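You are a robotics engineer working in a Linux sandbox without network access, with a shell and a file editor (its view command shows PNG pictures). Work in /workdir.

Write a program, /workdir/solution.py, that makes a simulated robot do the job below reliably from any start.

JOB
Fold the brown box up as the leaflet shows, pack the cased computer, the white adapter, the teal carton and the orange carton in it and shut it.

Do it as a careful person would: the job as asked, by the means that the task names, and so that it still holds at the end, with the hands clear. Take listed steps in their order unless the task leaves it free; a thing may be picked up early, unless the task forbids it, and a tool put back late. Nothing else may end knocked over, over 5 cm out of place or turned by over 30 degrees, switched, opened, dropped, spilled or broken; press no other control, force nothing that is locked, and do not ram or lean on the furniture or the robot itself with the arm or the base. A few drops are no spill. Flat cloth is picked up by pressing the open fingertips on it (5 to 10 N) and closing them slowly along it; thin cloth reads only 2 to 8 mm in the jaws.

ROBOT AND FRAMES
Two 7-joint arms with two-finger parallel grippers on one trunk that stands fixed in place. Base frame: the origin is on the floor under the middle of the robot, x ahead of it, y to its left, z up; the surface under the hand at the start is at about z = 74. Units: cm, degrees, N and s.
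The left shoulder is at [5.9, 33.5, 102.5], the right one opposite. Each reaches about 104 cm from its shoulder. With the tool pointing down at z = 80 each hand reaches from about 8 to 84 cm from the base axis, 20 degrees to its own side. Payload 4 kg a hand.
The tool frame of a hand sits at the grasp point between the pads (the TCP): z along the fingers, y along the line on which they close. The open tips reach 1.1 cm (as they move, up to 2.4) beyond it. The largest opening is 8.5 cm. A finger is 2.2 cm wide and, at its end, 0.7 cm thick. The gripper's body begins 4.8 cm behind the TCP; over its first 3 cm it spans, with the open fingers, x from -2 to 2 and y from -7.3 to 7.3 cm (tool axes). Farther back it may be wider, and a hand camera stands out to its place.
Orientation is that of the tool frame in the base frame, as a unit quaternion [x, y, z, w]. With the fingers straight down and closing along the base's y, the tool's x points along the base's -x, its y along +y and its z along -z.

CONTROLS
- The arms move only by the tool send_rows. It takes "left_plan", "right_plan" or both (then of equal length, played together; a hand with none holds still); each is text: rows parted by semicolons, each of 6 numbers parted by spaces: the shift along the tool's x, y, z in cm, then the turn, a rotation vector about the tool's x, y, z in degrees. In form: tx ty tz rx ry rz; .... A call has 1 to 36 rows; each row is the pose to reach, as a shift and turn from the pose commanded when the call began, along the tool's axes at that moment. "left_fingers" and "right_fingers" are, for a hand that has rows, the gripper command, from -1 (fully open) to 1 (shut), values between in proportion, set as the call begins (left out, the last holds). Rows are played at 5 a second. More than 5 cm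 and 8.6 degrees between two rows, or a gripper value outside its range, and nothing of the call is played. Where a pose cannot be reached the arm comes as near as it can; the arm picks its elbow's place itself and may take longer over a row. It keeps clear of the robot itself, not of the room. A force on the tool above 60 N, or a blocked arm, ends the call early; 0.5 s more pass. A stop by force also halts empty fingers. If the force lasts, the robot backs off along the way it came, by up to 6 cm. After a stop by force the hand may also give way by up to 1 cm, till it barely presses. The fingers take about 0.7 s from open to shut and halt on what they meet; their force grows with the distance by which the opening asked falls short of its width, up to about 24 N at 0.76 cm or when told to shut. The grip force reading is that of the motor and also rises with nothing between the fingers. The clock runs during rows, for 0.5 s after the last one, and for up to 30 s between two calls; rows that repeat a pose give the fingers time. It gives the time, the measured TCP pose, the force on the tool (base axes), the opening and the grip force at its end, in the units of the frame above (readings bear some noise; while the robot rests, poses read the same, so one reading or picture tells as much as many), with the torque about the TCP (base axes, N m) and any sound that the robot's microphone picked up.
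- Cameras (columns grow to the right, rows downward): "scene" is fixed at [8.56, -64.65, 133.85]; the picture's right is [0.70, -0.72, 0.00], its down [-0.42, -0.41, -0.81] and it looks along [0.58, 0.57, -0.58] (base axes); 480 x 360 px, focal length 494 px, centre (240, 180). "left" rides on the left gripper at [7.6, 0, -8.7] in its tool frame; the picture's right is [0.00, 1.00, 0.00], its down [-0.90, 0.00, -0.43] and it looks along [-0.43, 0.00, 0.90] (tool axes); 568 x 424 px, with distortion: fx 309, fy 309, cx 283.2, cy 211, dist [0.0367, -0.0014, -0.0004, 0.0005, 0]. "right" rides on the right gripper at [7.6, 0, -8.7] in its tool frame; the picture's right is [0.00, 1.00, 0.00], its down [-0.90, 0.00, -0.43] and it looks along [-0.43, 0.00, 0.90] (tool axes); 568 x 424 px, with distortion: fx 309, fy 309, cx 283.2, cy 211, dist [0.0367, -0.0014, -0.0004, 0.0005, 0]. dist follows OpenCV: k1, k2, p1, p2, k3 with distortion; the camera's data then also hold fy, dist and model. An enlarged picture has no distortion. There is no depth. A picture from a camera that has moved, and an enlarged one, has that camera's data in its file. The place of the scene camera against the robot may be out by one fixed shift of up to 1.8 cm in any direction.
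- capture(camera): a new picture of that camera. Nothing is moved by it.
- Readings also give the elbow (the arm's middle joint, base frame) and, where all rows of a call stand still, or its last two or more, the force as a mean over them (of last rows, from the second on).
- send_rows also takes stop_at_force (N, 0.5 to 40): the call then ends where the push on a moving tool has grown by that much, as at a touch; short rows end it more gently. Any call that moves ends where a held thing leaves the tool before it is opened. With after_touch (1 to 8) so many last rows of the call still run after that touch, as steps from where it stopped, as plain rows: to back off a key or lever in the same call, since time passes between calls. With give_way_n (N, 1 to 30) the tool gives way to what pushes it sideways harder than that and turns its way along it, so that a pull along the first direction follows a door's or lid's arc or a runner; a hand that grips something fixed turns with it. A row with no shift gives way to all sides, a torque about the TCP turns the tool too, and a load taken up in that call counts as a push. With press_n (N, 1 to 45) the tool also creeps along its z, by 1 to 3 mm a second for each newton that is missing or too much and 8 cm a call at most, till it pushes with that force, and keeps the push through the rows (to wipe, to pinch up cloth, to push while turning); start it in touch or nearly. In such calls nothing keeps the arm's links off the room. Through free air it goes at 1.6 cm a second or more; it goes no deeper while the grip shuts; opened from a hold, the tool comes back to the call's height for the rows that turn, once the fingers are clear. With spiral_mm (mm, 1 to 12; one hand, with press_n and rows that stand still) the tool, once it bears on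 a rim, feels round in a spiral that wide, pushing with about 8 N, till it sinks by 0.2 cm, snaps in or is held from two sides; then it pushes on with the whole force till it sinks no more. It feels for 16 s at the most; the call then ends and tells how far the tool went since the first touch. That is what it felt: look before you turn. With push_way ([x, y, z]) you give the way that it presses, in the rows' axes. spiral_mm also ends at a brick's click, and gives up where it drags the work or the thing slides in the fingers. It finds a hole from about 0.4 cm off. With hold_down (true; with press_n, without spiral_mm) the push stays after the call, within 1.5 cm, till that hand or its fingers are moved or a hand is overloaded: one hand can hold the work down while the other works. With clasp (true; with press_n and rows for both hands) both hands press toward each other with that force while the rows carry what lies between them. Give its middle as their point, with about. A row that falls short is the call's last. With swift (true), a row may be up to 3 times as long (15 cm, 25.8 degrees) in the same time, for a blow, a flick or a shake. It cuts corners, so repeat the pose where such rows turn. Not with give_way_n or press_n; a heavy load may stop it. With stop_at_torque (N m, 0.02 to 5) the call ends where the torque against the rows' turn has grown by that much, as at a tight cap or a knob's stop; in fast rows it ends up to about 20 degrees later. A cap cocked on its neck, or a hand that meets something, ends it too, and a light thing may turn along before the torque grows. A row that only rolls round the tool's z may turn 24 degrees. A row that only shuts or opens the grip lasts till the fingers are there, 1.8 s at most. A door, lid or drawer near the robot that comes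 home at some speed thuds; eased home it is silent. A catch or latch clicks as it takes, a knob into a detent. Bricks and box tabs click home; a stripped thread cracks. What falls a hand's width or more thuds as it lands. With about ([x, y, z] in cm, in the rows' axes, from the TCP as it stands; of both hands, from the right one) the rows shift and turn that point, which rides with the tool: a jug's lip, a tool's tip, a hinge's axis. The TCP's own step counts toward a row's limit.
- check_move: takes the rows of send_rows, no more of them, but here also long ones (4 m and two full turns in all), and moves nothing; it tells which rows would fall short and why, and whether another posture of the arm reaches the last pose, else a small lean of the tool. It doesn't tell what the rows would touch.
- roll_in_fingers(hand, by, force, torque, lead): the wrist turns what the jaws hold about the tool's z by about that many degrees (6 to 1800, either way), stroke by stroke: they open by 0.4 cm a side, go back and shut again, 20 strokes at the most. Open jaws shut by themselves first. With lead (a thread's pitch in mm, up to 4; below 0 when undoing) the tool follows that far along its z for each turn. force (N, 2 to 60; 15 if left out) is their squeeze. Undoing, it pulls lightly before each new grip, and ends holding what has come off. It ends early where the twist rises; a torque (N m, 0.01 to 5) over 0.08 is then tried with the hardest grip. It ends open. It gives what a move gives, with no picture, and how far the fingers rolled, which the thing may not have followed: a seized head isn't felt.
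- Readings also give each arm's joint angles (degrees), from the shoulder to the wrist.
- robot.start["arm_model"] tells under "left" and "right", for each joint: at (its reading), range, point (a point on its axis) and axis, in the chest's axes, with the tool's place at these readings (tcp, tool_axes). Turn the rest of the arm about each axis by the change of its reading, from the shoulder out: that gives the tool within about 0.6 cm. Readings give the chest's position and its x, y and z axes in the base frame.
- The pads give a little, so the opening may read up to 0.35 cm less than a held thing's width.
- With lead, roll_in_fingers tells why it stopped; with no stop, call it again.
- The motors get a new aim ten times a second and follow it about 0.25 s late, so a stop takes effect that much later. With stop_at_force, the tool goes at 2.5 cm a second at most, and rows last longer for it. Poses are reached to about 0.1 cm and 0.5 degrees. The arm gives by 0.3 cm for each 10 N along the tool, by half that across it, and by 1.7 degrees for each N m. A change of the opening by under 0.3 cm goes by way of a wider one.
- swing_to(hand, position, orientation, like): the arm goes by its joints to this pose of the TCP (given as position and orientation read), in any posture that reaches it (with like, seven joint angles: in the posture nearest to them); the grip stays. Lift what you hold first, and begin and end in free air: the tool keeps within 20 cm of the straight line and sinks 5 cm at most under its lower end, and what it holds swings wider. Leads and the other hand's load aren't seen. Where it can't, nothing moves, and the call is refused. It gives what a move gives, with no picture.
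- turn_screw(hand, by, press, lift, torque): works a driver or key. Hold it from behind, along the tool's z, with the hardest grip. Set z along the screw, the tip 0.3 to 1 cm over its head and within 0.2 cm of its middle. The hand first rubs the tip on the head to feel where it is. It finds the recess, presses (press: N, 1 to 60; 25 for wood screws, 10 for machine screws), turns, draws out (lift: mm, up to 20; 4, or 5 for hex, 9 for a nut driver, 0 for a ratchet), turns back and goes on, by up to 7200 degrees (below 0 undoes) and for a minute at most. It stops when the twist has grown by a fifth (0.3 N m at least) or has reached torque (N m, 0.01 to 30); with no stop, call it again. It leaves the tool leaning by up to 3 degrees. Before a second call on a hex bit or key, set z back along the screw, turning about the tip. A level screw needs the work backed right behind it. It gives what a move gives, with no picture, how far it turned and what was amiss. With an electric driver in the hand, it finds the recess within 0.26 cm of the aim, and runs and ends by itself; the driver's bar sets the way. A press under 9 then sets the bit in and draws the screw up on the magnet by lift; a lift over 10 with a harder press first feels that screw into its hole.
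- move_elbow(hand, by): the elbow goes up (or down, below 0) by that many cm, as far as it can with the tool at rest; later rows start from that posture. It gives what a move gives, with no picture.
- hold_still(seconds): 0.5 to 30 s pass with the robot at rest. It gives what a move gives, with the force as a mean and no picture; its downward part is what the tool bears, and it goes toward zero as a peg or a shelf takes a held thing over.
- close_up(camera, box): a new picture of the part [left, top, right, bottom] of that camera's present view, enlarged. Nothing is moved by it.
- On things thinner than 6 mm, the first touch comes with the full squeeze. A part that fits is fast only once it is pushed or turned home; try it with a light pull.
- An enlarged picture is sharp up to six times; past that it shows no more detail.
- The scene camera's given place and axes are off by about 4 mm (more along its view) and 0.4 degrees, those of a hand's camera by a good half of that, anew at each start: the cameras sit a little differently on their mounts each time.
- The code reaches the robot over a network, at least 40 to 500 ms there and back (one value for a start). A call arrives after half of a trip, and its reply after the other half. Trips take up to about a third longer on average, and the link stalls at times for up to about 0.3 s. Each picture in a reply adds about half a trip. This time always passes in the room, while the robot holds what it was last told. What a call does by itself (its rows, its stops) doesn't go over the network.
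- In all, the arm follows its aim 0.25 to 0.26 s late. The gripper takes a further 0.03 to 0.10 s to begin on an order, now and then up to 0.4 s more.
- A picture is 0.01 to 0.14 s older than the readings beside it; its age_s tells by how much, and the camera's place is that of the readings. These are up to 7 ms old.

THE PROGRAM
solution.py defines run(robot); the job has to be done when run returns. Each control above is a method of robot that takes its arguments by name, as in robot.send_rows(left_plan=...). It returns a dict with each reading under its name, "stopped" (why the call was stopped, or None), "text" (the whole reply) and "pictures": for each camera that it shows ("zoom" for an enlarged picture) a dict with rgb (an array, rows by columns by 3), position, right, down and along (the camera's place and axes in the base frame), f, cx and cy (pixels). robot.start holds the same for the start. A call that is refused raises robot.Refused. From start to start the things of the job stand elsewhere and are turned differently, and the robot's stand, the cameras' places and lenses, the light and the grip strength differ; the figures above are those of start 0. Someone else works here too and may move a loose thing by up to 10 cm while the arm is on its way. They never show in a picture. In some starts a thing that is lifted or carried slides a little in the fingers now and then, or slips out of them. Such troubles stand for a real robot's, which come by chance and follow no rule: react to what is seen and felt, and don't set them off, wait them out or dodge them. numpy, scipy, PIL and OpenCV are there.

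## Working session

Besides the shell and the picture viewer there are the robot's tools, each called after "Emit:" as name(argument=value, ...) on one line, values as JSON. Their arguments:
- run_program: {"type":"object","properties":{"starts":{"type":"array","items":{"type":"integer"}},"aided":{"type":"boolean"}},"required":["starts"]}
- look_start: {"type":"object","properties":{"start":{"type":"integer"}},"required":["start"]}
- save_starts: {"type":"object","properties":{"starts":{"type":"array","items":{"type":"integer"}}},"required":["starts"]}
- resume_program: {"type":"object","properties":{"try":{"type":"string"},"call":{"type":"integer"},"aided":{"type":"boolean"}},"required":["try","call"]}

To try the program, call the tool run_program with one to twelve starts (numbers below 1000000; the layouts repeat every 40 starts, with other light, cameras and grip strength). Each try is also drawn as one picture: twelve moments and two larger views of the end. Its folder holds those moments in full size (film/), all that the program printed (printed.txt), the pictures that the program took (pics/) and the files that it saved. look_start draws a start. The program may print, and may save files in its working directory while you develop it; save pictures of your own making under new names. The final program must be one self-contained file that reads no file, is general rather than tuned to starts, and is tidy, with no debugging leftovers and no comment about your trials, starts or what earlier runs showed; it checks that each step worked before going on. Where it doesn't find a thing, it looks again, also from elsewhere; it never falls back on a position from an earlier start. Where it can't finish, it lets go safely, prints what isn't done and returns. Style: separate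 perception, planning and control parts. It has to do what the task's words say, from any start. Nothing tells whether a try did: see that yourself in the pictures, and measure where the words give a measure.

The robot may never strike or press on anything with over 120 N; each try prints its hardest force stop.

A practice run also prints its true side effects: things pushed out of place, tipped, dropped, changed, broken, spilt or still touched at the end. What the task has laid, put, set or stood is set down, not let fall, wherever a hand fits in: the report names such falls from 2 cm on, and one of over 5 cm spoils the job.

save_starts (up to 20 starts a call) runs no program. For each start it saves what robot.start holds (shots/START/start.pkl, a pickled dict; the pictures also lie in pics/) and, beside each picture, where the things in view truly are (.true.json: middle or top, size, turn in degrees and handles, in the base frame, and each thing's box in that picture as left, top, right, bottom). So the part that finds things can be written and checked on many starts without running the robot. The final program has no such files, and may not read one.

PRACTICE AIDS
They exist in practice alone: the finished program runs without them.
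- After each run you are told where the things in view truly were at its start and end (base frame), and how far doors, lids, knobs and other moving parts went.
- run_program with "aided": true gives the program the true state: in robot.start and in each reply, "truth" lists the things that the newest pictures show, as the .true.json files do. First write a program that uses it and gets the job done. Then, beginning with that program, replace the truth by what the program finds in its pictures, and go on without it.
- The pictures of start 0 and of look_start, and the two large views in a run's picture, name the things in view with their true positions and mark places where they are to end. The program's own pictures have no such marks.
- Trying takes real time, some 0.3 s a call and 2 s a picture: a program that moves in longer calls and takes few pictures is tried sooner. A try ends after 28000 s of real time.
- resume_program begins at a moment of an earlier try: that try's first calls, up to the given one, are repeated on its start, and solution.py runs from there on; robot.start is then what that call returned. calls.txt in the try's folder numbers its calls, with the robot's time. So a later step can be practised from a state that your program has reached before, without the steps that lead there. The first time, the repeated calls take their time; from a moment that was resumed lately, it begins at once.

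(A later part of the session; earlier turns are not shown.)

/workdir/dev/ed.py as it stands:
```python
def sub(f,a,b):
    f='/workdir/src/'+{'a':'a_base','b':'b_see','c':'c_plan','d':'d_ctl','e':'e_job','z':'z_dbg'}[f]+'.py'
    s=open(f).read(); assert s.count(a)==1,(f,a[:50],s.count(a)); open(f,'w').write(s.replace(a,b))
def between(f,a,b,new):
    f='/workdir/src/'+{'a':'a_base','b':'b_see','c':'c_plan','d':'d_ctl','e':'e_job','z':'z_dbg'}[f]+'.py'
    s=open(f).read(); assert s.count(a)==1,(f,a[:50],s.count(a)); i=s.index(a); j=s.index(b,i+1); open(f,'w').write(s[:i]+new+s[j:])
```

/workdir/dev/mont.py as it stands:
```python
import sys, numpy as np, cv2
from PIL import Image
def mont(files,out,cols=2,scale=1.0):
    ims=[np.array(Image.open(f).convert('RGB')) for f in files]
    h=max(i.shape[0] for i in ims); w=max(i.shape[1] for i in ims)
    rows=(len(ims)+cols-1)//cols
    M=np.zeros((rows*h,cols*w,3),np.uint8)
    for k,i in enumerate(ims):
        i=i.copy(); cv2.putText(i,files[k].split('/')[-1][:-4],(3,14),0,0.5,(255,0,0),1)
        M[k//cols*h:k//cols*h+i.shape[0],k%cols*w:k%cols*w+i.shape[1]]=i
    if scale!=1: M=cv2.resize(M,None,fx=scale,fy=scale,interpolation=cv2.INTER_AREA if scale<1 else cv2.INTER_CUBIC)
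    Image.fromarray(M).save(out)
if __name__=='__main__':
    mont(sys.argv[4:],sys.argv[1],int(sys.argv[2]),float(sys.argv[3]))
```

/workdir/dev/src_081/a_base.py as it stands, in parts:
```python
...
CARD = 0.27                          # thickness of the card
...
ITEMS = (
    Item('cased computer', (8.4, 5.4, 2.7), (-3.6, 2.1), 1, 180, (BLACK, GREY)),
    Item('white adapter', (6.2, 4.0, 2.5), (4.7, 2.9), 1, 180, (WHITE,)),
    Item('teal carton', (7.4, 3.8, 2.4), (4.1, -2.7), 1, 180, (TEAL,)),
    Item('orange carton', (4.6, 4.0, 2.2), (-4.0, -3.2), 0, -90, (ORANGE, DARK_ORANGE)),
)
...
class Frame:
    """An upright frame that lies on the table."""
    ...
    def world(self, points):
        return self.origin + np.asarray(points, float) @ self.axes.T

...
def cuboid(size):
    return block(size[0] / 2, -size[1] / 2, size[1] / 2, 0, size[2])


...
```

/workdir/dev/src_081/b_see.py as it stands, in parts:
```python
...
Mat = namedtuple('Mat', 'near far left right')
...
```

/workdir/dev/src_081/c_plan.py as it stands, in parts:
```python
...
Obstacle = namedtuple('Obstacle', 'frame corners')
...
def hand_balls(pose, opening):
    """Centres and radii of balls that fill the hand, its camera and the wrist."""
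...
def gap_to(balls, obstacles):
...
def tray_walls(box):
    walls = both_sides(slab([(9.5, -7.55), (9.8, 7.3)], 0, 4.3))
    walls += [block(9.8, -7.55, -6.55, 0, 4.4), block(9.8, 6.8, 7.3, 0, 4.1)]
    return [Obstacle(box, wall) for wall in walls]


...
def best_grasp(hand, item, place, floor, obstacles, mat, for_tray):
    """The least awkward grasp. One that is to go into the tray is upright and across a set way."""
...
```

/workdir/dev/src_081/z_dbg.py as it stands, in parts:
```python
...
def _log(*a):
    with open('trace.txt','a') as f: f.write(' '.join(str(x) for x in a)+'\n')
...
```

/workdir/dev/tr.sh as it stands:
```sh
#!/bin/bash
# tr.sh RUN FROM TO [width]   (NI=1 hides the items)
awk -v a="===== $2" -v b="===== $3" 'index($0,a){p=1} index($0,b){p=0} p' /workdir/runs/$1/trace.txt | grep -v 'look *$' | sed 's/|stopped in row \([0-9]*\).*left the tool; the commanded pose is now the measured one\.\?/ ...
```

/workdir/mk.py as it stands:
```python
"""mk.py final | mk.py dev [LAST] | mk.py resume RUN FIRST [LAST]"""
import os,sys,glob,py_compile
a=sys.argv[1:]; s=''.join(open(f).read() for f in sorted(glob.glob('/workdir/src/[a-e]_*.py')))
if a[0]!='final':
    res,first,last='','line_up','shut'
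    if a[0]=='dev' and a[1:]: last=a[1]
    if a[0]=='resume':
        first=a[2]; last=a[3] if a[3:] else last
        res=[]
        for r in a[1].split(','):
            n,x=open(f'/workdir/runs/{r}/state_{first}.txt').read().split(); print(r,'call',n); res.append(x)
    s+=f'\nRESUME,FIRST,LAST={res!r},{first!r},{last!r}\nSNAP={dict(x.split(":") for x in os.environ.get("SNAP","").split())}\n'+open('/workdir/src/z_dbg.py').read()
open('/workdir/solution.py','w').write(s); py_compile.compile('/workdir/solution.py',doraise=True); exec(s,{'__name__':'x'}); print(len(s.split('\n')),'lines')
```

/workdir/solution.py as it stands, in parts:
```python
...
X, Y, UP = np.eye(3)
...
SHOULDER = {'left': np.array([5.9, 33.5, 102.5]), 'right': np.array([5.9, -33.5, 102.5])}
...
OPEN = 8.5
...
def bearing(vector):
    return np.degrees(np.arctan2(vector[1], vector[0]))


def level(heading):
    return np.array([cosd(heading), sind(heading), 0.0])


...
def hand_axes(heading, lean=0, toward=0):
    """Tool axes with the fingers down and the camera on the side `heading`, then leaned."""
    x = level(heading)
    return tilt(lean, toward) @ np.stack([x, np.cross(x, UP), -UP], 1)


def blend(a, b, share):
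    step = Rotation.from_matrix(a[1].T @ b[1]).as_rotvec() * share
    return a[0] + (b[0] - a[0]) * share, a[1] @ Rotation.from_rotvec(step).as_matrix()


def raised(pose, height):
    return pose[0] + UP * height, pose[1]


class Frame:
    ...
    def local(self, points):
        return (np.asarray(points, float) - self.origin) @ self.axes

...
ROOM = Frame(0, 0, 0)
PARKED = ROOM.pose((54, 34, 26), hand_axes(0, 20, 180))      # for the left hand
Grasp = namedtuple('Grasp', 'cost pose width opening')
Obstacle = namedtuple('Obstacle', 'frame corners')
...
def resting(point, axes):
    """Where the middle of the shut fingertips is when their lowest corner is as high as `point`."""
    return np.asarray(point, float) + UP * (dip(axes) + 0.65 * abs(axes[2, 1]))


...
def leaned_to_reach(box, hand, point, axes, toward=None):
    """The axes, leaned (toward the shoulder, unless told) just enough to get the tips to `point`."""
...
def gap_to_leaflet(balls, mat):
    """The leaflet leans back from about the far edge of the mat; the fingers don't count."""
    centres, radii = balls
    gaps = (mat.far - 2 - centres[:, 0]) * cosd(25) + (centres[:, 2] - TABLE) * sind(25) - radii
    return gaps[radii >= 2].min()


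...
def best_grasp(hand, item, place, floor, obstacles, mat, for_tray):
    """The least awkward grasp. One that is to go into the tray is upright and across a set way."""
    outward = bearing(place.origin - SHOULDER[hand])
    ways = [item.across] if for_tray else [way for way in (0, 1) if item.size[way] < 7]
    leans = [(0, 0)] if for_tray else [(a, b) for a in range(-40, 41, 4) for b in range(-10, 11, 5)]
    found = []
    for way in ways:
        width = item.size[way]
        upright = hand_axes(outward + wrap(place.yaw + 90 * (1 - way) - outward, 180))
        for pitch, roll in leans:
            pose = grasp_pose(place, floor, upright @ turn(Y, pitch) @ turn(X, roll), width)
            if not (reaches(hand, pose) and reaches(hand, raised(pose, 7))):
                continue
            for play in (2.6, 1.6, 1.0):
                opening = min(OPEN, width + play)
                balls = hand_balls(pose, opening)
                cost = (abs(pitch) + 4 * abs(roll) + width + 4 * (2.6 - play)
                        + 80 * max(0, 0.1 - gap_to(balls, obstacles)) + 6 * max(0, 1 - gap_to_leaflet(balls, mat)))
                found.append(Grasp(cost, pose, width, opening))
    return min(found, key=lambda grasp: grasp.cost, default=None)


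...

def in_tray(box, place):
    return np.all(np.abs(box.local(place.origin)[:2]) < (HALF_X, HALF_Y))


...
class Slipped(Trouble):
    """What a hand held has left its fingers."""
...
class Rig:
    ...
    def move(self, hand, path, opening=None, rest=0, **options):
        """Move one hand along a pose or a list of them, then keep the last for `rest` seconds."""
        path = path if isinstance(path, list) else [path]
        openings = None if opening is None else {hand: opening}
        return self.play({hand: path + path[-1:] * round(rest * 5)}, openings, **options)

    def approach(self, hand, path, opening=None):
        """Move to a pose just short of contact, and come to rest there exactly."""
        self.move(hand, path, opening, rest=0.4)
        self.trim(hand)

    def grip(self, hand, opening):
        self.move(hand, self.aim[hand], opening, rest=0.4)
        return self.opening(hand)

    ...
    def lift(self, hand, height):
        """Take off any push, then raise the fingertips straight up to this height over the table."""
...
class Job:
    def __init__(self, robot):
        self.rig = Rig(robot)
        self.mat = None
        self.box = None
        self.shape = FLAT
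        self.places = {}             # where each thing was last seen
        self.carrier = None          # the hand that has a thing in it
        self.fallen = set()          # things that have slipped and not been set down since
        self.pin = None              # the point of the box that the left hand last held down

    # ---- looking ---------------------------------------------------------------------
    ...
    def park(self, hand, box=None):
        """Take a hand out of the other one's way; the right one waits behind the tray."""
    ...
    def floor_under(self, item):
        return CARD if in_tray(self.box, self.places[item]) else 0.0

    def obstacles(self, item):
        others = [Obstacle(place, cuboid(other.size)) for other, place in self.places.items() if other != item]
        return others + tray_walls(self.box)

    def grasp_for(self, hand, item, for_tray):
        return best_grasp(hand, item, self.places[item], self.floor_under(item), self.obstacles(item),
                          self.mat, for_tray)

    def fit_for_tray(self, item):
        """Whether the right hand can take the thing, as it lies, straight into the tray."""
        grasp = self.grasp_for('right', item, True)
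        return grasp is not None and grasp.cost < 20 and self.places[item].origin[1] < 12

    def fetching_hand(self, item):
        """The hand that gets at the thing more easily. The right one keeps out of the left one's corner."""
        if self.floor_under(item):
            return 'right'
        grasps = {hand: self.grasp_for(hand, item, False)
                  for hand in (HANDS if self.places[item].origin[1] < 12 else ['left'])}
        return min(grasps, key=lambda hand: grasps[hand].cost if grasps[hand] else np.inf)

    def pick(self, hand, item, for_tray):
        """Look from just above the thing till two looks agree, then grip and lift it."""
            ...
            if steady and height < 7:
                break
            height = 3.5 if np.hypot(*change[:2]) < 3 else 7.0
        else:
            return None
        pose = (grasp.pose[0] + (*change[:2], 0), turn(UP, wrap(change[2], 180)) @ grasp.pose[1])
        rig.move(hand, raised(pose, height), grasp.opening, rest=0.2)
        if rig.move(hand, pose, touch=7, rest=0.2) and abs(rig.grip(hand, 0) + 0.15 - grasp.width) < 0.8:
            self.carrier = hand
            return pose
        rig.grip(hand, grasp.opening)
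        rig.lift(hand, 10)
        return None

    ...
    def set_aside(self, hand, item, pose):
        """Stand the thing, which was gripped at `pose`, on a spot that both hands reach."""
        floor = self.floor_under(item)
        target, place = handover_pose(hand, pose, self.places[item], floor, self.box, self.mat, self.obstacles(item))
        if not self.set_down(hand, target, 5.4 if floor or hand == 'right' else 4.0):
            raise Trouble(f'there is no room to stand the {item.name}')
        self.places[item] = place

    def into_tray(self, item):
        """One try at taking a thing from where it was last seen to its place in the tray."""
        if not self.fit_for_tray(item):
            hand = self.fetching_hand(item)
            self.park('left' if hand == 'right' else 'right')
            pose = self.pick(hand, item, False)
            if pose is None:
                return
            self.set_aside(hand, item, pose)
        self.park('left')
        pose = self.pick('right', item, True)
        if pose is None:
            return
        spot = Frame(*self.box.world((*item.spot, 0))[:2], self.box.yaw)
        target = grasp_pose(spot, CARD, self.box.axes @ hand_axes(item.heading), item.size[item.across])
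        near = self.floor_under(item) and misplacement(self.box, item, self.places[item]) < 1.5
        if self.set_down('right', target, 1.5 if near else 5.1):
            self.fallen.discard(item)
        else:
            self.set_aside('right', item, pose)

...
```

```bash
cd /workdir; ls runs/081_start209/pics | tail -60 | tr '\n' ' '; grep -n capture runs/081_start209/calls.txt | tail -70 | awk '{printf "%s ", $1}'; cat dev/reg.py | head -40
```

```text
571_left.json 571_left.png 578_right.json 578_right.png 581_left.json 581_left.png 584_left.json 584_left.png 586_left.json 586_left.png 593_right.json 593_right.png 597_left.json 597_left.png 600_left.json 600_left.png 602_left.json 602_left.png 609_right.json 609_right.png 612_left.json 612_left.png 615_left.json 615_left.png 617_left.json 617_left.png 624_right.json 624_right.png 628_left.json 628_left.png 631_left.json 631_left.png 633_left.json 633_left.png 640_right.json 640_right.png 643_left.json 643_left.png 646_left.json 646_left.png 648_left.json 648_left.png 655_right.json 655_right.png 659_left.json 659_left.png 662_left.json 662_left.png 664_left.json 664_left.png 671_right.json 671_right.png 674_left.json 674_left.png 677_left.json 677_left.png 679_left.json 679_left.png 686_right.json 686_right.png 352:352 355:355 358:358 361:361 363:363 373:373 375:375 385:385 388:388 391:391 393:393 403:403 406:406 409:409 411:411 421:421 423:423 431:431 434:434 437:437 439:439 446:446 449:449 452:452 454:454 461:461 464:464 467:467 469:469 476:476 479:479 482:482 484:484 491:491 494:494 497:497 499:499 506:506 509:509 512:512 514:514 521:521 524:524 527:527 529:529 536:536 539:539 542:542 544:544 551:551 554:554 557:557 559:559 566:566 569:569 572:572 574:574 581:581 584:584 587:587 589:589 596:596 599:599 602:602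 604:604 611:611 614:614 617:617 619:619 626:626 import sys,pickle,time,os; sys.path.insert(0,'/workdir/dev')
os.environ['OMP_NUM_THREADS']=os.environ['OPENBLAS_NUM_THREADS']='1'
from util import *
cv2.setNumThreads(1)
exec(open('/workdir/src/a_base.py').read()+open('/workdir/src/b_see.py').read())
np.set_printoptions(precision=2,suppress=True,linewidth=200)
from multiprocessing import Pool
S=pickle.load(open('/tmp/set.pkl','rb'))
def key(s): return (s['f'].split('/')[3],s['kind'],tuple(np.round(loadjson(s['f'])/1.5)),str(s['T']))
def loadjson(f): return np.array(json.load(open(f[:-4]+'.json'))['position'])
S=list({key(s):s for s in S}.values())
def one(s):
    out=[]; c=Camera(); c.gain,c.mount=np.float32(s['cam'][0]),np.array(s['cam'][1]); v=View(loadpic(s['f']),c); T=s['T']; mat=Mat(*s['mat'])
    box=Frame(*T[4][0][:2],T[4][1]); js=[j for j in range(4) if j in T]
    if s['kind']=='pick':
        look=v.position+v.axes[:,2]*(v.position[2]-76)/-v.axes[2,2]
        js=[min(js,key=lambda j:np.hypot(*(look[:2]-T[j][0][:2])))]
    for j in js:
        it=ITEMS[j]; p,yaw,t=T[j]; tr=Frame(p[0],p[1],yaw); floor=0
        if s['kind']=='survey': xr,yr=(mat.near-3,mat.far+10),(box.origin[1]-10,mat.left+3)
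        elif s['kind']=='tray': xr,yr=box.origin[0]+np.array([-9,9]),box.origin[1]+np.array([-9,9]); floor=CARD
        else: xr,yr=p[0]+np.array([-12,12]),p[1]+np.array([-12,12]); floor=CARD if p[2]-74-it.size[2]/2>0.15 else 0
        t0=time.process_time(); f,sc=find_item(v,it,xr,yr,floor); dt=time.process_time()-t0
        inr=xr[0]<p[0]<xr[1] and yr[0]<p[1]<yr[1]
        vis=v.clear_of_fingers(v.project(tr.world(cuboid(it.size)+UP*floor))[None]).mean()*inr
        if s['kind']=='survey' and np.all(np.abs(box.local(tr.origin)[:2])<(9.6,7.4)) and s['step']=='pack': continue
        e=None if f is None else np.r_[tr.offset_to(f)[:2],wrap(f.yaw-tr.yaw,180)]
        ok=e is not None and np.hypot(*e[:2])<0.7 and abs(e[2])<5
        out.append((j,s['kind'],ok,vis,float(sc),e,s['f'][14:],t,dt))
    return out
R=[r for o in Pool(2).map(one,S,8) for r in o]; pickle.dump(R,open('/tmp/reg.pkl','wb'))
for kind in ('survey','pick','tray'):
    for j in range(4):
        A=[r for r in R if r[0]==j and r[1]==kind]; ok=[r[4] for r in A if r[2]]
        miss=[r for r in A if not r[2] and r[3]>0.8 and r[7]<5]; fp=sorted([r for r in A if not r[2] and r[4]>0.1],key=lambda r:-r[4])
        print(kind,j,'ok',len(ok),np.percentile(ok,[0,5,50]) if ok else '','miss',len(miss),[m[6].replace('/pics/',':')[:-4] for m in miss[:3]],'FP',[(round(r[4],2),r[6].replace('/pics/',':')[:-4]) for r in fp[:3]],f'{np.mean([r[8] for r in A]):.2f}s')
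```

View /workdir/runs/081_start209/film.png

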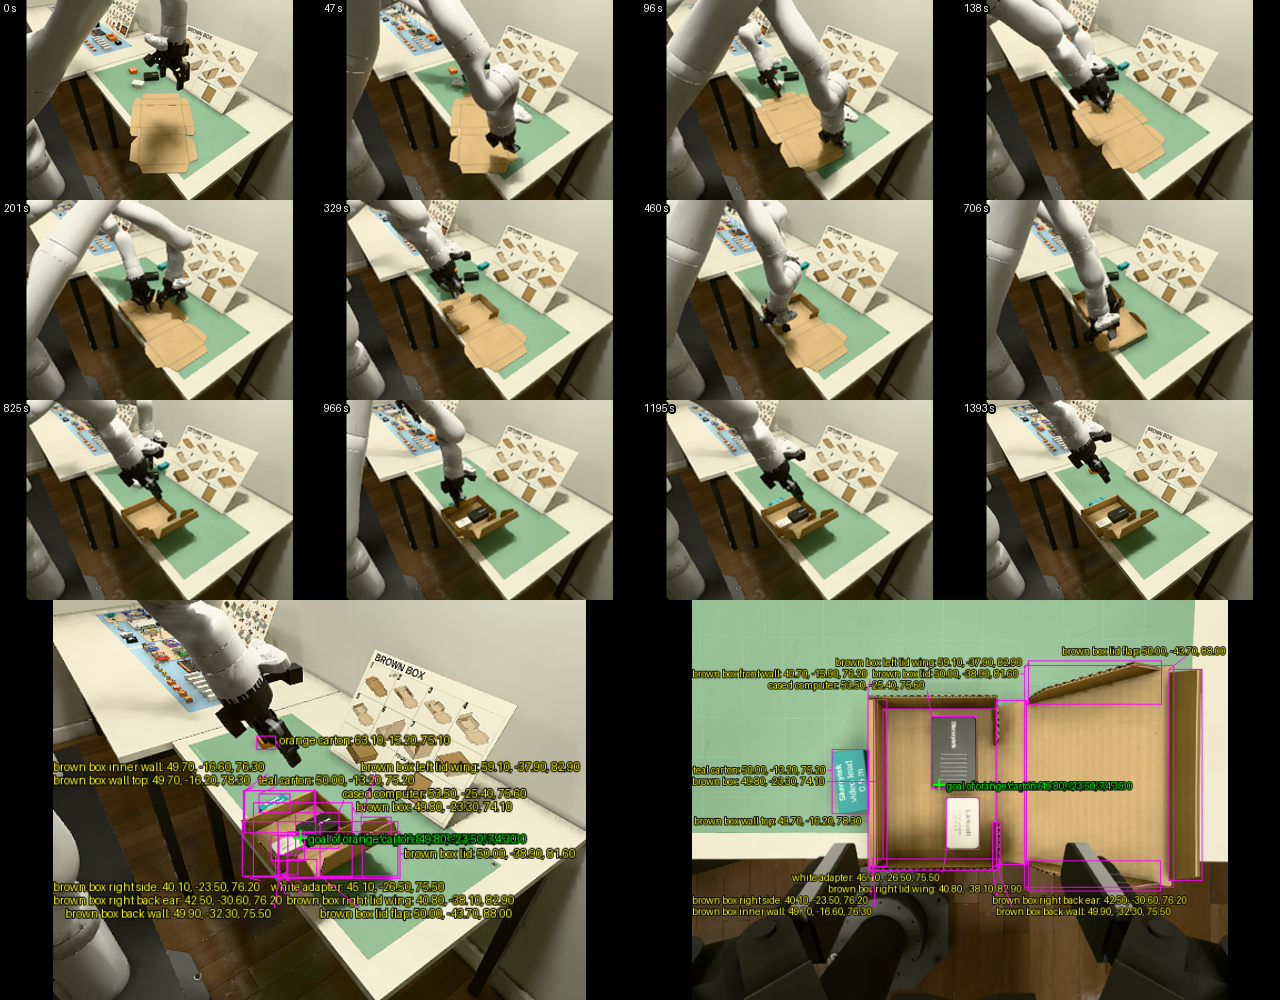

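```bash
cd /workdir && ls runs/081_start209/pics | grep png | tr '\n' ' ' | cut -c1-1800; echo; sed -n 400,452p runs/081_start209/calls.txt | awk '{printf "%s:%s:%s  ", $1,$2,substr($4,1,4)}'; cat dev/probe.py; cat dev/util.py | head -40
```

```text
000_left.png 000_right.png 000_scene.png 006_left.png 007_right.png 010_left.png 035_left.png 036_right.png 059_left.png 060_right.png 062_right.png 065_right.png 076_right.png 079_right.png 081_right.png 105_right.png 107_right.png 109_right.png 127_right.png 129_right.png 138_right.png 140_right.png 151_right.png 153_right.png 156_right.png 167_right.png 190_right.png 237_right.png 268_right.png 277_left.png 280_left.png 290_left.png 299_right.png 332_right.png 348_right.png 350_right.png 352_right.png 370_right.png 394_left.png 402_left.png 405_right.png 408_left.png 412_left.png 414_left.png 424_right.png 426_right.png 437_right.png 440_left.png 443_right.png 445_right.png 455_right.png 459_left.png 462_left.png 464_left.png 474_right.png 476_right.png 485_right.png 488_left.png 491_left.png 493_left.png 500_right.png 503_left.png 507_left.png 509_left.png 516_right.png 519_left.png 522_left.png 524_left.png 531_right.png 534_left.png 538_left.png 540_left.png 547_right.png 550_left.png 553_left.png 555_left.png 562_right.png 566_left.png 569_left.png 571_left.png 578_right.png 581_left.png 584_left.png 586_left.png 593_right.png 597_left.png 600_left.png 602_left.png 609_right.png 612_left.png 615_left.png 617_left.png 624_right.png 628_left.png 631_left.png 633_left.png 640_right.png 643_left.png 646_left.png 648_left.png 655_right.png 659_left.png 662_left.png 664_left.png 671_right.png 674_left.png 677_left.png 679_left.png 686_right.png 

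400:909.6:send  401:911.4:send  402:913.2:send  403:913.6:capt  404:917.1:send  405:919.5:send  406:919.9:capt  407:924.2:send  408:927.7:send  409:928.1:capt  410:930.0:send  411:930.4:capt  412:932.1:send  413:934.6:send  414:936.5:send  415:941.2:send  416:944.0:send  417:945.7:send  418:947.7:send  419:951.0:send  420:953.9:send  421:954.2:capt  422:956.2:send  423:956.6:capt  424:958.3:send  425:960.8:send  426:962.7:send  427:965.7:send  428:968.0:send  429:970.5:send  430:972.2:send  431:972.6:capt  432:976.8:send  433:979.2:send  434:979.7:capt  435:984.0:send  436:988.0:send  437:988.4:capt  438:990.4:send  439:990.8:capt  440:992.5:send  441:994.2:send  442:995.6:send  443:997.8:send  444:1001.0:send  445:1003.5:send  446:1003.9:capt  447:1007.1:send  448:1009.6:send  449:1010.0:capt  450:1014.2:send  451:1018.2:send  452:1018.6:capt  import numpy as np
from scipy.spatial.transform import Rotation
def run(robot):
    s=robot.start
    print([l for l in s['text'].split('\n') if 'stop' in l or 'heard' in l or 'grasp' in l])
    r=robot.capture(camera='scene')
    T={x['name']:x for x in r['truth']} if not isinstance(r['truth'],dict) else {x['name']:x for x in r['truth']['things']}
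    r2=robot.capture(camera='right')
    t2=r2['truth']; t2=t2['things'] if isinstance(t2,dict) else t2
    T.update({x['name']:x for x in t2})
    b=T['brown box']; print(b['centre'],b['yaw'],b.get('tilt'))
    print({k[10:]:v['now'] for k,v in T.items() if 'now' in v})
    R=Rotation.from_euler('z',b['yaw'],degrees=True).as_matrix()
    for h in ('left','right'):
        A=Rotation.from_quat(s[h+'_orientation']).as_matrix()
        p=np.array(s[h+'_position'])+A@[0,0,2.33]
        print(h,np.round((p-[*b['centre'][:2],74])@R,2),np.round(np.array(s[h+'_ft_force'])@R,1),s[h+'_opening'])
    robot.close_up(camera='scene',box=[100,130,340,310])
import pickle, json, numpy as np, cv2
from PIL import Image
def loadpic(f):
    d=json.load(open(f[:-4]+'.json')); d['rgb']=np.array(Image.open(f).convert('RGB'))
    for k in ['position','right','down','along']: d[k]=np.array(d[k],float)
    return d
def proj(p,P):
    P=np.asarray(P,float); d=P-p['position']; z=d@p['along']; x=d@p['right']/z; y=d@p['down']/z
    if p.get('dist') is not None:
        k1,k2,p1,p2,k3=p['dist']; r=x*x+y*y; s=1+k1*r+k2*r*r+k3*r**3
        x,y=x*s+2*p1*x*y+p2*(r+2*x*x), y*s+p1*(r+2*y*y)+2*p2*x*y
    return np.stack([p['f']*x+p['cx'],p.get('fy',p['f'])*y+p['cy']],-1),z
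def truth(i):
    T={}
    for c in ['scene','right','left']:
        for t in json.load(open(f'/workdir/shots/{i}/pics/000_{c}.true.json'))['things']: T[t['name']]=t
    return T
def start(i): return pickle.load(open(f'/workdir/shots/{i}/start.pkl','rb'))
def ortho(p,o,yaw,xr,yr,z,res):
    a=np.radians(yaw); X,Y=np.meshgrid(np.arange(xr[0],xr[1],1/res),np.arange(yr[1],yr[0],-1/res))
    W=np.stack([o[0]+np.cos(a)*X-np.sin(a)*Y,o[1]+np.sin(a)*X+np.cos(a)*Y,np.full_like(X,z)],-1)
    uv,zz=proj(p,W); uv=uv.astype(np.float32)
    m=(zz>0)&(uv[...,0]>=0)&(uv[...,1]>=0)&(uv[...,0]<p['rgb'].shape[1]-1)&(uv[...,1]<p['rgb'].shape[0]-1)
    return cv2.remap(p['rgb'],uv[...,0],uv[...,1],cv2.INTER_LINEAR)*m[...,None],m
```

```bash
cd /workdir && P=runs/081_start209/pics; python3 dev/mont.py /tmp/m.png 4 0.6 $P/412_left.png $P/414_left.png $P/437_right.png $P/440_left.png $P/459_left.png $P/462_left.png $P/464_left.png $P/474_right.png $P/476_right.png $P/485_right.png $P/488_left.png $P/491_left.png $P/493_left.png $P/503_left.png $P/507_left.png $P/509_left.png
```

```text
(no output)
```

View /tmp/m.png

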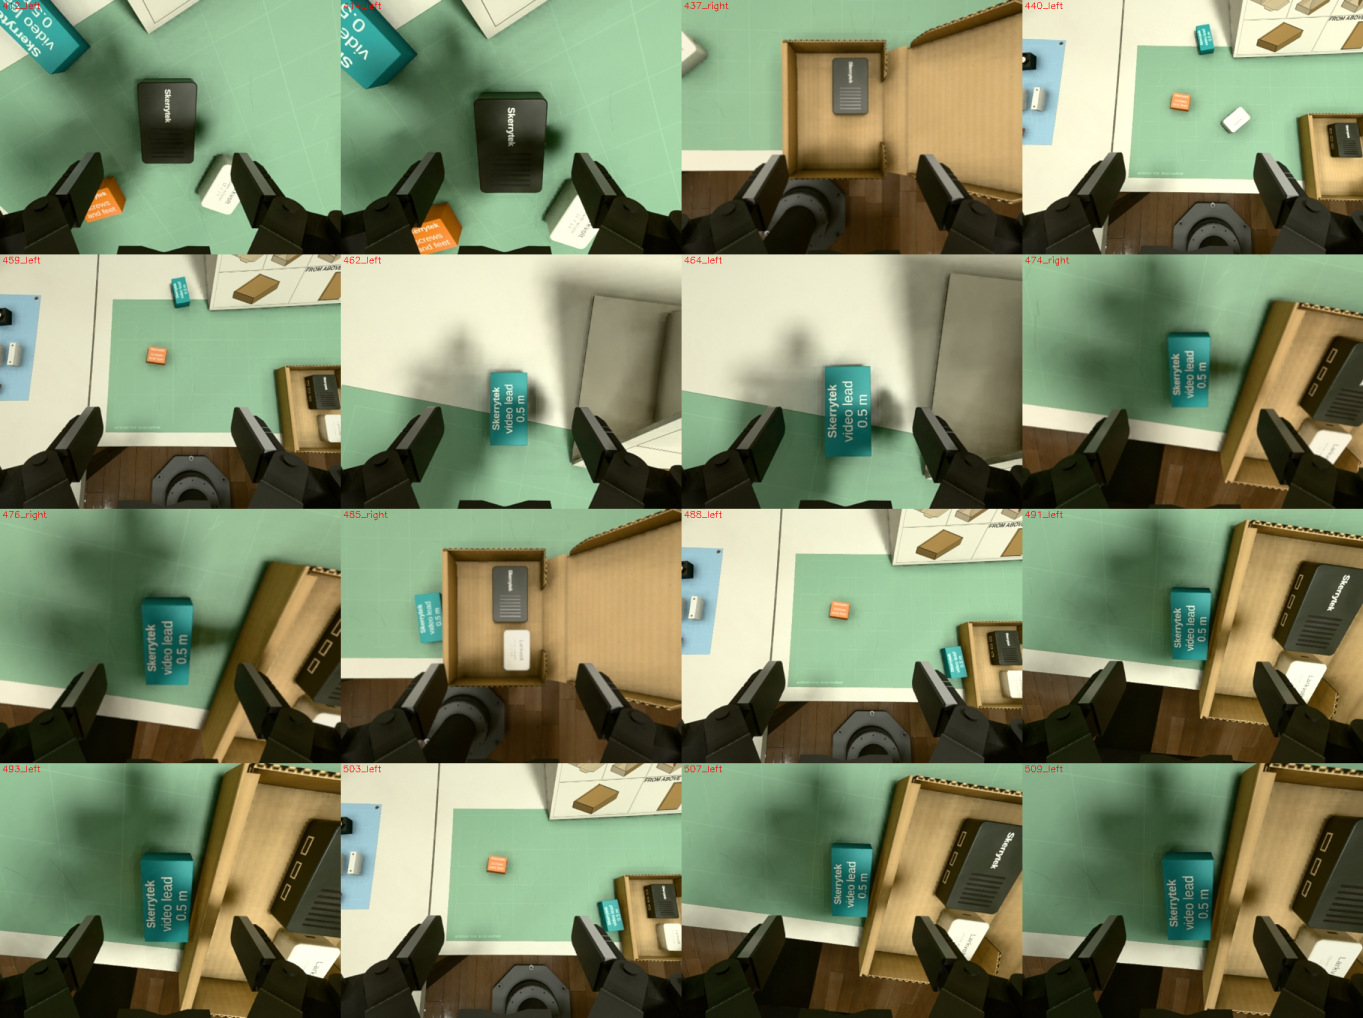

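```bash
cd /workdir && grep -n capture runs/081_start207/calls.txt | awk '{printf "%s ", $1}' | sed 's/[0-9]*://g'; echo; ls runs/081_start207/pics | grep png | tr '\n' ' '; ls runs | grep -c . ; ls runs/*/state_pack.txt | tail -12
```

```text
4 5 7 24 25 42 43 45 47 57 74 98 107 116 125 146 189 197 200 209 219 249 262 278 280 282 305 313 316 319 322 324 334 337 340 342 352 354 364 367 370 372 382 385 388 390 400 403 412 436 
000_left.png 000_right.png 000_scene.png 006_left.png 007_right.png 009_left.png 032_left.png 033_right.png 055_left.png 056_right.png 058_right.png 061_right.png 073_right.png 095_right.png 124_right.png 134_right.png 145_right.png 156_right.png 180_right.png 227_right.png 235_left.png 239_left.png 248_left.png 259_right.png 291_right.png 305_right.png 322_right.png 324_right.png 326_right.png 351_left.png 359_left.png 362_right.png 365_left.png 369_right.png 371_right.png 381_right.png 385_left.png 388_left.png 390_left.png 400_right.png 402_right.png 413_right.png 416_left.png 419_right.png 421_right.png 432_right.png 435_left.png 438_right.png 440_right.png 451_right.png 454_left.png 463_left.png 488_right.png 181
runs/067_start87/state_pack.txt
runs/067_start89/state_pack.txt
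runs/068_start100/state_pack.txt
runs/068_start101/state_pack.txt
runs/068_start104/state_pack.txt
runs/068_start105/state_pack.txt
runs/068_start90/state_pack.txt
runs/068_start91/state_pack.txt
runs/068_start92/state_pack.txt
runs/068_start94/state_pack.txt
runs/068_start96/state_pack.txt
runs/068_start97/state_pack.txt
```

```bash
cd /workdir && cat > /tmp/g.py <<'EOF'
exec(open('/workdir/src/a_base.py').read()+open('/workdir/src/b_see.py').read()+open('/workdir/src/c_plan.py').read())
box=Frame(49.8,-23.3,180); mat=Mat(44.5,80,20,-50)
places={it:Frame(*box.world((*it.spot,0))[:2],0) for it in ITEMS}
for i,it in enumerate(ITEMS):
    for n in (i+1,4):
        obs=[Obstacle(p,cuboid(o.size)) for o,p in list(places.items())[:n] if o!=it]+tray_walls(box)
        for ft in (True,False):
            g=best_grasp('right',it,places[it],CARD,obs,mat,ft)
            print(it.name,n,ft,round(g.cost,1),g.width,g.opening,round(gap_to(hand_balls(g.pose,g.opening),obs),2))
it=ITEMS[2]
for gap in (0.2,0.6,1,1.4,1.8,2.2,2.6):
    pl=Frame(50,-23.3+7.55+1.9+gap,0); obs=tray_walls(box)
    for h,ft in (('right',True),('right',False),('left',False)):
        g=best_grasp(h,it,pl,0,obs,mat,ft); print(gap,h,ft,round(g.cost,1),g.opening,round(gap_to(hand_balls(g.pose,g.opening),obs),2),end=' | ')
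    print()
EOF
python3 /tmp/g.py
```

```text
cased computer 1 True 33.0 5.4 6.4 -0.16
cased computer 1 False 31.8 5.4 6.4 0.16
cased computer 4 True 65.4 5.4 8.0 -0.65
cased computer 4 False 65.4 5.4 8.0 -0.65
white adapter 2 True 40.6 4.0 5.0 -0.28
white adapter 2 False 37.2 4.0 5.0 0.01
white adapter 4 True 40.6 4.0 5.0 -0.28
white adapter 4 False 40.6 4.0 5.0 -0.28
teal carton 3 True 38.2 3.8 4.8 -0.25
teal carton 3 False 38.2 3.8 4.8 -0.25
teal carton 4 True 38.2 3.8 4.8 -0.25
teal carton 4 False 38.2 3.8 4.8 -0.25
orange carton 4 True 11.0 4.6 5.6 0.25
orange carton 4 False 11.0 4.6 5.6 0.25
orange carton 4 True 11.0 4.6 5.6 0.25
orange carton 4 False 11.0 4.6 5.6 0.25
0.2 right True 79.8 6.4 -0.85 | 0.2 right False 79.8 6.4 -0.85 | 0.2 left False 79.8 6.4 -0.85 | 
0.6 right True 107.8 6.4 -1.2 | 0.6 right False 107.8 6.4 -1.2 | 0.6 left False 107.8 6.4 -1.2 | 
1 right True 114.2 4.8 -1.2 | 1 right False 114.2 4.8 -1.2 | 1 left False 114.2 4.8 -1.2 | 
1.4 right True 82.2 4.8 -0.8 | 1.4 right False 82.2 4.8 -0.8 | 1.4 left False 82.2 4.8 -0.8 | 
1.8 right True 50.2 4.8 -0.4 | 1.8 right False 50.2 4.8 -0.4 | 1.8 left False 50.2 4.8 -0.4 | 
2.2 right True 33.3 4.8 -0.19 | 2.2 right False 30.2 4.8 0.23 | 2.2 left False 30.2 4.8 0.23 | 
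2.6 right True 16.9 4.8 0.02 | 2.6 right False 16.9 4.8 0.02 | 2.6 left False 16.9 4.8 0.02 | 
```

```bash
cd /workdir && python3 - <<'EOF'
exec(open('dev/ed.py').read())
sub('c',"Grasp = namedtuple('Grasp', 'cost pose width opening')","Grasp = namedtuple('Grasp', 'cost pose width opening gap')")
sub('c','''                balls = hand_balls(pose, opening)
                cost = (abs(pitch) + 4 * abs(roll) + width + 4 * (2.6 - play)
                        + 80 * max(0, 0.1 - gap_to(balls, obstacles)) + 6 * max(0, 1 - gap_to_leaflet(balls, mat)))
                found.append(Grasp(cost, pose, width, opening))
''','''                balls = hand_balls(pose, opening)
                gap = gap_to(balls, obstacles)
                cost = (abs(pitch) + 4 * abs(roll) + width + 4 * (2.6 - play)
                        + 80 * max(0, 0.1 - gap) + 6 * max(0, 1 - gap_to_leaflet(balls, mat)))
                found.append(Grasp(cost, pose, width, opening, gap))
''')
sub('c','''def in_tray(box, place):''','''def way_out(item, place, box, mat, obstacles):
    """The shift that frees a hemmed-in thing: in the tray toward its own place, else into the open."""
    if in_tray(box, place):
        return box.world((*item.spot, 0)) - place.origin
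    corners = place.world(cuboid(item.size))[:4] + UP
    rim = np.concatenate([np.linspace(corners[i - 1], corners[i], 5) for i in range(4)])

    def merit(shift):
        spot = (place.origin + shift)[:2]
        off_mat = np.abs(spot - np.clip(spot, (mat.near + 5, mat.right + 5), (mat.far - 5, mat.left - 5))).sum()
        return sum(min(5, gap_to((rim + shift * share, 0), obstacles)) for share in (0.4, 1)) - 0.7 * off_mat

    return max((4 * level(way) for way in range(0, 360, 15)), key=merit)


def in_tray(box, place):''')
sub('e','''        self.fallen = set()          # things that have slipped and not been set down since
''','''        self.fallen = set()          # things that have slipped and not been set down since
        self.misses = 0              # how many tries in a row have not got hold of a thing
''')
between('e','    def into_tray(self, item):','        spot = Frame(*self.box.world((*item.spot','''    def draw_clear(self, hand, item):
        """Draw a thing that the fingers don't get round into the open, under the shut fingertips."""
        rig, place = self.rig, self.places[item]
        shift = way_out(item, place, self.box, self.mat, self.obstacles(item))
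        top = place.origin - ROOM.origin + UP * (self.floor_under(item) + item.size[2])
        upright = hand_axes(bearing(place.origin - SHOULDER[hand]))
        axes = leaned_to_reach(ROOM, hand, top + np.maximum(shift, 0) + 4 * UP, upright)
        pose = ROOM.pose(resting(top, axes), axes)
        rig.approach(hand, [raised(pose, 10), raised(pose, 5)], 0)
        if not rig.move(hand, raised(pose, -0.8), touch=5):
            position, axes = rig.aim[hand]
            rig.move(hand, [(position - 0.2 * UP, axes), (position - 0.2 * UP + shift, axes)], step=0.4, rest=0.4)
        rig.lift(hand, 10)
        self.misses = 0

    def into_tray(self, item):
        """One try at taking a thing from where it was last seen to its place in the tray."""
        self.misses += 1
        if not self.fit_for_tray(item) or self.misses > 2:
            hand = self.fetching_hand(item)
            self.park('left' if hand == 'right' else 'right')
            grasp = self.grasp_for(hand, item, False)
            if self.misses > 2 or (grasp and grasp.gap < -0.45):
                return self.draw_clear(hand, item)
            pose = self.pick(hand, item, False)
            if pose is None:
                return
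            self.set_aside(hand, item, pose)
        self.park('left')
        pose = self.pick('right', item, True)
        if pose is None:
            return
''')
sub('e','''            self.carrier = hand
            return pose
''','''            self.carrier, self.misses = hand, 0
            return pose
''')
EOF
cat > dev/drop.py <<'EOF'

# ---- test harness: let things go on their way into the tray ----
_sd0=Job.set_down
def _sd(self,hand,pose,carry):
    it=min(ITEMS,key=lambda i:np.linalg.norm(self.box.local(pose[0])[:2]-i.spot))
    if hand=='right' and abs(self.box.local(pose[0])[1])<7 and DROPS.get(ITEMS.index(it)):
        y=DROPS[ITEMS.index(it)].pop(0); rig=self.rig; here=rig.aim[hand]
        up=raised(here,max(0,pose[0][2]+carry-here[0][2])); end=raised(pose,carry)
        a,b=self.box.local(up[0])[1],self.box.local(end[0])[1]
        rig.move(hand,[up,blend(up,end,(y-a)/(b-a))],step=2.5,rest=0.2)
        rig.grip(hand,OPEN); _log('DROPPED',it.name,y)
        raise Slipped('test')
    return _sd0(self,hand,pose,carry)
Job.set_down=_sd
EOF
python3 mk.py resume 068_start100 pack pack && echo "DROPS={0:[-11.0],1:[-8.6],2:[-10.0],3:[-7.9]}" >> solution.py && cat dev/drop.py >> solution.py; NI=1 dev/tr.sh 068_start100 pack shut 130 | grep -c . ; grep -i "slip\|LEFT" runs/068_start100/trace.txt | grep -i "set_down" | head -3 | cut -c1-150
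```

```text
068_start100 call 283
1856 lines
150
310 t756 into_tray.set_aside.set_down L [2.1 -14. 0.7] F[0 0 -2] o5.39 |stopped in row 2 (left hand): the force on the tool changed by as much as was 
340 t820 into_tray.set_aside.set_down L [2. -13.9 0.9] F[-1 1 1] o3.97 |stopped in row 2 (left hand): the force on the tool changed by as much as was 
370 t886 into_tray.set_aside.set_down L [2.1 -13.9 0.7] F[0 0 1] o3.77 |stopped in row 1 (left hand): the force on the tool changed by as much as was 
```

Emit:
resume_program(try="068_start100", call=283, aided=true)

```text
start 100: the program crashed; ended at 1373 s after 300 calls; force stops 0; side effects: none; picture: runs/082_start100/film.png
truly, at the start (base frame, cm): brown box middle [51.5, -9.8, 74.1], turned -180.0 degrees; cased computer middle [43.3, 36.2, 75.3], turned 173.0 degrees; brown box inside top [51.5, -9.9, 74.3], turned -180.0 degrees; white adapter middle [50.7, 23.5, 75.2], turned -89.0 degrees; teal carton middle [67.4, 22.8, 75.2], turned 113.0 degrees; orange carton middle [52.9, 11.9, 75.1], turned -20.0 degrees; brown box right front ear middle [39.7, -0.2, 74.1], turned to 0.0 degrees (shut 90.0, open 0.0); brown box right side middle [39.8, -9.8, 74.1], turned to 0.0 degrees (shut 90.0, open 0.0); brown box front wall middle [51.4, -0.3, 74.1], turned to -0.0 degrees (shut 90.0, open 0.0); brown box wall top middle [51.4, 2.1, 74.1], turned to -0.0 degrees (shut 90.0, open 0.0); brown box inner wall middle [51.4, 4.4, 74.1], turned to 0.0 degrees (shut 90.0, open 0.0); brown box right back ear middle [39.8, -19.2, 74.1], turned to 0.0 degrees (shut 90.0, open 0.0); brown box back wall middle [51.5, -19.3, 74.1], turned to -0.0 degrees (shut 90.0, open 0.0); brown box right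 lid wing middle [40.8, -28.5, 74.1], turned to 0.0 degrees (shut 90.0, open 0.0); brown box left front ear middle [63.1, -0.1, 74.1], turned to 0.0 degrees (shut 90.0, open 0.0); brown box left side middle [63.2, -9.7, 74.1], turned to 0.0 degrees (shut 90.0, open 0.0)
truly, at the end (base frame, cm): brown box middle [54.3, -17.1, 74.1], turned -180.0 degrees; cased computer middle [58.1, -19.0, 75.6], turned -180.0 degrees; brown box inside top [54.3, -17.2, 74.3], turned -180.0 degrees; white adapter middle [49.7, -20.2, 75.5], turned 0.0 degrees; teal carton middle [50.2, -14.2, 75.5], turned 0.0 degrees; orange carton middle [58.6, -13.8, 75.4], turned 1.0 degrees; brown box right lid wing middle [45.2, -31.8, 82.8], turned to 89.7 degrees (shut 90.0, open 0.0); brown box right side middle [44.6, -17.1, 76.2], turned to 88.7 degrees (shut 90.0, open 0.0); brown box right back ear middle [47.0, -24.4, 76.2], turned to 83.8 degrees (shut 90.0, open 0.0); brown box wall top middle [54.3, -10.0, 78.3], turned to 81.0 degrees (shut 90.0, open 0.0); brown box lid middle [54.4, -32.6, 81.6], turned to 5.6 degrees (shut 90.0, open 0.0); brown box lid flap middle [54.4, -37.4, 88.0], turned to 51.1 degrees (shut 90.0, open 0.0); brown box inner wall middle [54.3, -10.3, 76.3], turned to 97.9 degrees (shut 90.0, open 0.0); brown box back wall middle [54.4, -26.1, 75.4], turned to 38.8 degrees (shut 90.0, open 0.0); brown box front wall middle [54.3, -9.6, 76.2], turned to 89.3 degrees (shut 90.0, open 0.0); brown box left lid wing middle [63.4, -31.7, 82.8], turned to 96.4 degrees (shut 90.0, open 0.0)
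truly, parts that move: brown box right front ear turns from 90 (shut) to 0 (open) degrees: 0 at the start, -2.2 to 149.6 on the way, 89.5 at the end; brown box right side turns from 90 (shut) to 0 (open) degrees: 0 at the start, 0 to 135.4 on the way, 88.7 at the end; brown box front wall turns from 90 (shut) to 0 (open) degrees: -0 at the start, -0 to 91.8 on the way, 89.3 at the end; brown box wall top turns from 90 (shut) to 0 (open) degrees: -0 at the start, -0.2 to 98.7 on the way, 81 at the end; brown box inner wall turns from 90 (shut) to 0 (open) degrees: 0 at the start, 0 to 108.4 on the way, 97.9 at the end; brown box right back ear turns from 90 (shut) to 0 (open) degrees: 0 at the start, -2.2 to 146.9 on the way, 83.8 at the end; brown box back wall turns from 90 (shut) to 0 (open) degrees: -0 at the start, -0.8 to 88 on the way, 38.8 at the end; brown box right lid wing turns from 90 (shut) to 0 (open) degrees: 0 at the start, 0 to 158.7 on the way, 89.7 at the end
Traceback (most recent call last):
  File "solution.py", line 1758, in run
    step()
    ~~~~^^
  File "solution.py", line 1851, in _w
    try: return f0(self)
                ~~^^^^^^
  File "solution.py", line 1663, in pack
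    raise Trouble(f'the {waiting[0].name} could not be packed')
                         ~~~~~~~^^^
IndexError: list index out of range
```

```bash
cd /workdir; cp solution.py /tmp/test_082.py; cp dev/solution_081.py solution.py; grep -n "DROPPED\|draw_clear\|find_item\|TROUBLE\|pick.grip\|set_down" runs/082_start100/trace.txt | sed 's/|stopped in row [0-9]* ([a-z]* hand): the force on the tool changed by as much as was asked.*\(along as the t[a-z ]*\|measured one\.\?\)/|TOUCH/' | cut -c1-170 | grep -v "find_item" | head -90
```

```text
35:308 t748 into_tray.pick.grip L [10.3 -53.4 0.7] F[0 0 0] o5.40 
36:309 t753 set_aside._sd.set_down L [1.8 -14. 4.8] F[0 0 -2] o5.40 comp[52.0,-2.9,79.4]172t0
37:310 t756 set_aside._sd.set_down L [2. -14. 0.7] F[1 0 -2] o5.40 |TOUCH[51.9,-2.9,75.4]173t0
38:311 t757 _sd.set_down.grip L [2. -14. 0.7] F[0 0 0] o6.32 
39:312 t759 _sd.set_down.lift L [2. -13.9 8. ] F[-1 0 0] o6.32 
47:320 t776 into_tray.pick.grip R [2.4 -14.3 0.5] F[0 0 0] o5.38 
50:DROPPED cased computer -11.0
66:331 t804 into_tray.draw_clear.approach L [1.7 -10.7 7.6] F[0 0 0] o0.00 
67:332 t807 pack.into_tray.draw_clear L [1.6 -10.5 2.8] F[0 1 2] o0.00 |TOUCH
68:333 t811 pack.into_tray.draw_clear L [1.6 -14.5 2.8] F[0 2 4] o0.00 comp[53.1,-2.7,75.3]177t0
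69:334 t813 into_tray.draw_clear.lift L [1.4 -14.5 10.1] F[0 0 0] o0.00 
90:348 t844 into_tray.pick.grip R [1.3 -14.5 0.7] F[0 0 0] o5.39 
91:349 t848 into_tray._sd.set_down R [-3.5 2.1 6.1] F[0 0 -2] o5.39 comp[58.1,-19.0,80.7]-180t0
92:350 t851 into_tray._sd.set_down R [-3.5 2.1 1. ] F[-1 0 -2] o5.39 |TOUCH[58.1,-19.0,75.7]-180t0
93:351 t852 _sd.set_down.grip R [-3.6 2.1 1. ] F[0 0 -1] o6.33 
94:352 t855 _sd.set_down.lift R [-3.5 2. 8.1] F[0 -1 0] o6.33 
114:366 t887 into_tray.pick.grip L [3.2 -40.4 0.9] F[0 0 0] o3.97 adap[51.1,23.6,75.2]-88t0
115:367 t891 set_aside._sd.set_down L [1.8 -13.9 4.5] F[0 0 -1] o3.97 adap[52.7,-2.9,78.9]-89t0
116:368 t894 set_aside._sd.set_down L [1.8 -13.9 0.9] F[1 0 0] o3.97 |TOUCH[52.7,-2.9,75.2]-89t0
117:369 t896 _sd.set_down.grip L [1.7 -13.9 0.8] F[0 0 0] o4.89 
118:370 t898 _sd.set_down.lift L [1.8 -14. 7.9] F[0 0 0] o4.89 
126:378 t915 into_tray.pick.grip R [1.6 -14.2 0.8] F[0 0 0] o4.01 
129:DROPPED white adapter -8.6
150:395 t953 into_tray.pick.grip R [-2.5 -16.7 0.7] F[0 0 0] o4.00 
151:396 t956 into_tray._sd.set_down R [4.6 2.8 6. ] F[0 1 -1] o4.00 adap[49.7,-19.8,80.6]0t180
152:397 t960 into_tray._sd.set_down R [4.6 2.8 1. ] F[0 0 0] o4.00 |TOUCH[49.7,-19.8,75.6]0t180
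153:398 t961 _sd.set_down.grip R [4.6 2.8 1. ] F[0 0 0] o4.90 
154:399 t964 _sd.set_down.lift R [4.7 2.9 8.1] F[0 -1 0] o4.90 
173:413 t994 into_tray.pick.grip L [-13.4 -39.7 0.8] F[0 0 0] o3.83 
174:414 t998 set_aside._sd.set_down L [1.8 -14. 4.5] F[0 0 0] o3.83 teal[52.6,-2.8,78.9]113t0
175:415 t1001 set_aside._sd.set_down L [2. -14. 0.8] F[0 -1 0] o3.83 |TOUCH[52.4,-2.9,75.2]112t0
176:416 t1003 _sd.set_down.grip L [2. -14. 0.7] F[0 0 0] o4.78 
177:417 t1005 _sd.set_down.lift L [2.1 -13.9 8.2] F[0 0 0] o4.78 
185:425 t1022 into_tray.pick.grip R [1.9 -14.1 0.7] F[0 0 0] o3.79 
188:DROPPED teal carton -10.0
236:460 t1104 into_tray.draw_clear.approach L [1.5 -9.7 7.3] F[0 0 0] o0.00 
237:461 t1106 pack.into_tray.draw_clear L [1.4 -9.7 6.5] F[0 0 1] o0.00 |TOUCH
238:462 t1110 pack.into_tray.draw_clear L [1.4 -13.6 6.2] F[0 0 0] o0.00 teal[52.3,-6.1,77.3]70t41
239:463 t1111 into_tray.draw_clear.lift L [1.6 -13.5 10. ] F[0 -1 0] o0.00 
284:493 t1183 into_tray.draw_clear.approach L [1.5 -9.7 7.6] F[0 0 -1] o0.00 
285:494 t1185 pack.into_tray.draw_clear L [1.4 -9.8 6.2] F[0 0 0] o0.00 |TOUCH[52.2,-5.7,77.2]70t37
286:495 t1189 pack.into_tray.draw_clear L [1.5 -13.9 5.9] F[0 0 0] o0.00 
287:496 t1191 into_tray.draw_clear.lift L [1.5 -13.9 10. ] F[0 0 0] o0.00 
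308:512 t1224 into_tray.pick.grip R [2.4 -11.8 0.7] F[0 0 0] o3.80 teal[52.0,-5.4,77.1]68t36
309:513 t1228 into_tray._sd.set_down R [4.1 -2.8 6.1] F[0 0 0] o3.80 teal[50.1,-14.2,82.5]1t36
310:514 t1231 into_tray._sd.set_down R [4.2 -2.7 1.1] F[0 0 1] o3.80 |TOUCH[50.0,-14.3,77.4]0t36
311:515 t1233 _sd.set_down.grip R [4.2 -2.7 1.1] F[0 0 0] o4.67 adap[49.7,-20.1,75.5]0t180 teal[48.8,-14.3,75.5]-1t0
312:516 t1235 _sd.set_down.lift R [4.1 -2.6 8.2] F[0 0 0] o4.67 
330:530 t1263 into_tray.pick.grip R [5.5 -2.7 1.2] F[0 0 0] o3.81 teal[48.8,-14.3,75.5]0t0
331:531 t1266 set_aside._sd.set_down R [1.9 -13.9 6.2] F[0 -1 0] o3.81 teal[52.3,-3.1,80.6]0t0
332:532 t1269 set_aside._sd.set_down R [1.9 -13.7 0.9] F[-1 0 1] o3.81 |TOUCH[52.3,-3.3,75.2]0t0
333:533 t1271 _sd.set_down.grip R [1.9 -13.7 0.9] F[0 0 0] o4.73 
334:534 t1273 _sd.set_down.lift R [1.9 -14. 7.9] F[0 0 0] o4.73 
341:541 t1284 into_tray.pick.grip R [1.9 -13.8 0.8] F[0 0 0] o3.81 
342:542 t1287 into_tray._sd.set_down R [4.2 -2.8 6.1] F[0 1 0] o3.81 teal[50.1,-14.2,80.5]0t0
343:543 t1290 into_tray._sd.set_down R [4. -2.7 1.1] F[0 0 0] o3.81 |TOUCH[50.2,-14.2,75.5]0t0
344:544 t1292 _sd.set_down.grip R [4. -2.8 1.2] F[0 0 0] o4.69 
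345:545 t1294 _sd.set_down.lift R [4. -2.6 8.1] F[-1 1 -1] o4.69 
363:559 t1321 into_tray.pick.grip R [1.4 -29. 0.8] F[0 0 0] o4.62 
366:DROPPED orange carton -7.9
385:576 t1357 into_tray.pick.grip R [-4.4 -11.9 0.7] F[0 0 0] o4.60 oran[58.9,-5.2,75.1]-11t180
386:577 t1360 into_tray._sd.set_down R [-3.9 -3.1 6.1] F[0 0 0] o4.60 oran[58.4,-14.0,80.4]1t180
387:578 t1363 into_tray._sd.set_down R [-4.1 -3.2 1.1] F[0 1 0] o4.60 |TOUCH[58.6,-13.8,75.4]1t180
388:579 t1365 _sd.set_down.grip R [-4.1 -3.2 0.9] F[0 0 0] o5.50 
389:580 t1367 _sd.set_down.lift R [-4.1 -3.2 7.8] F[0 0 1] o5.50 
```

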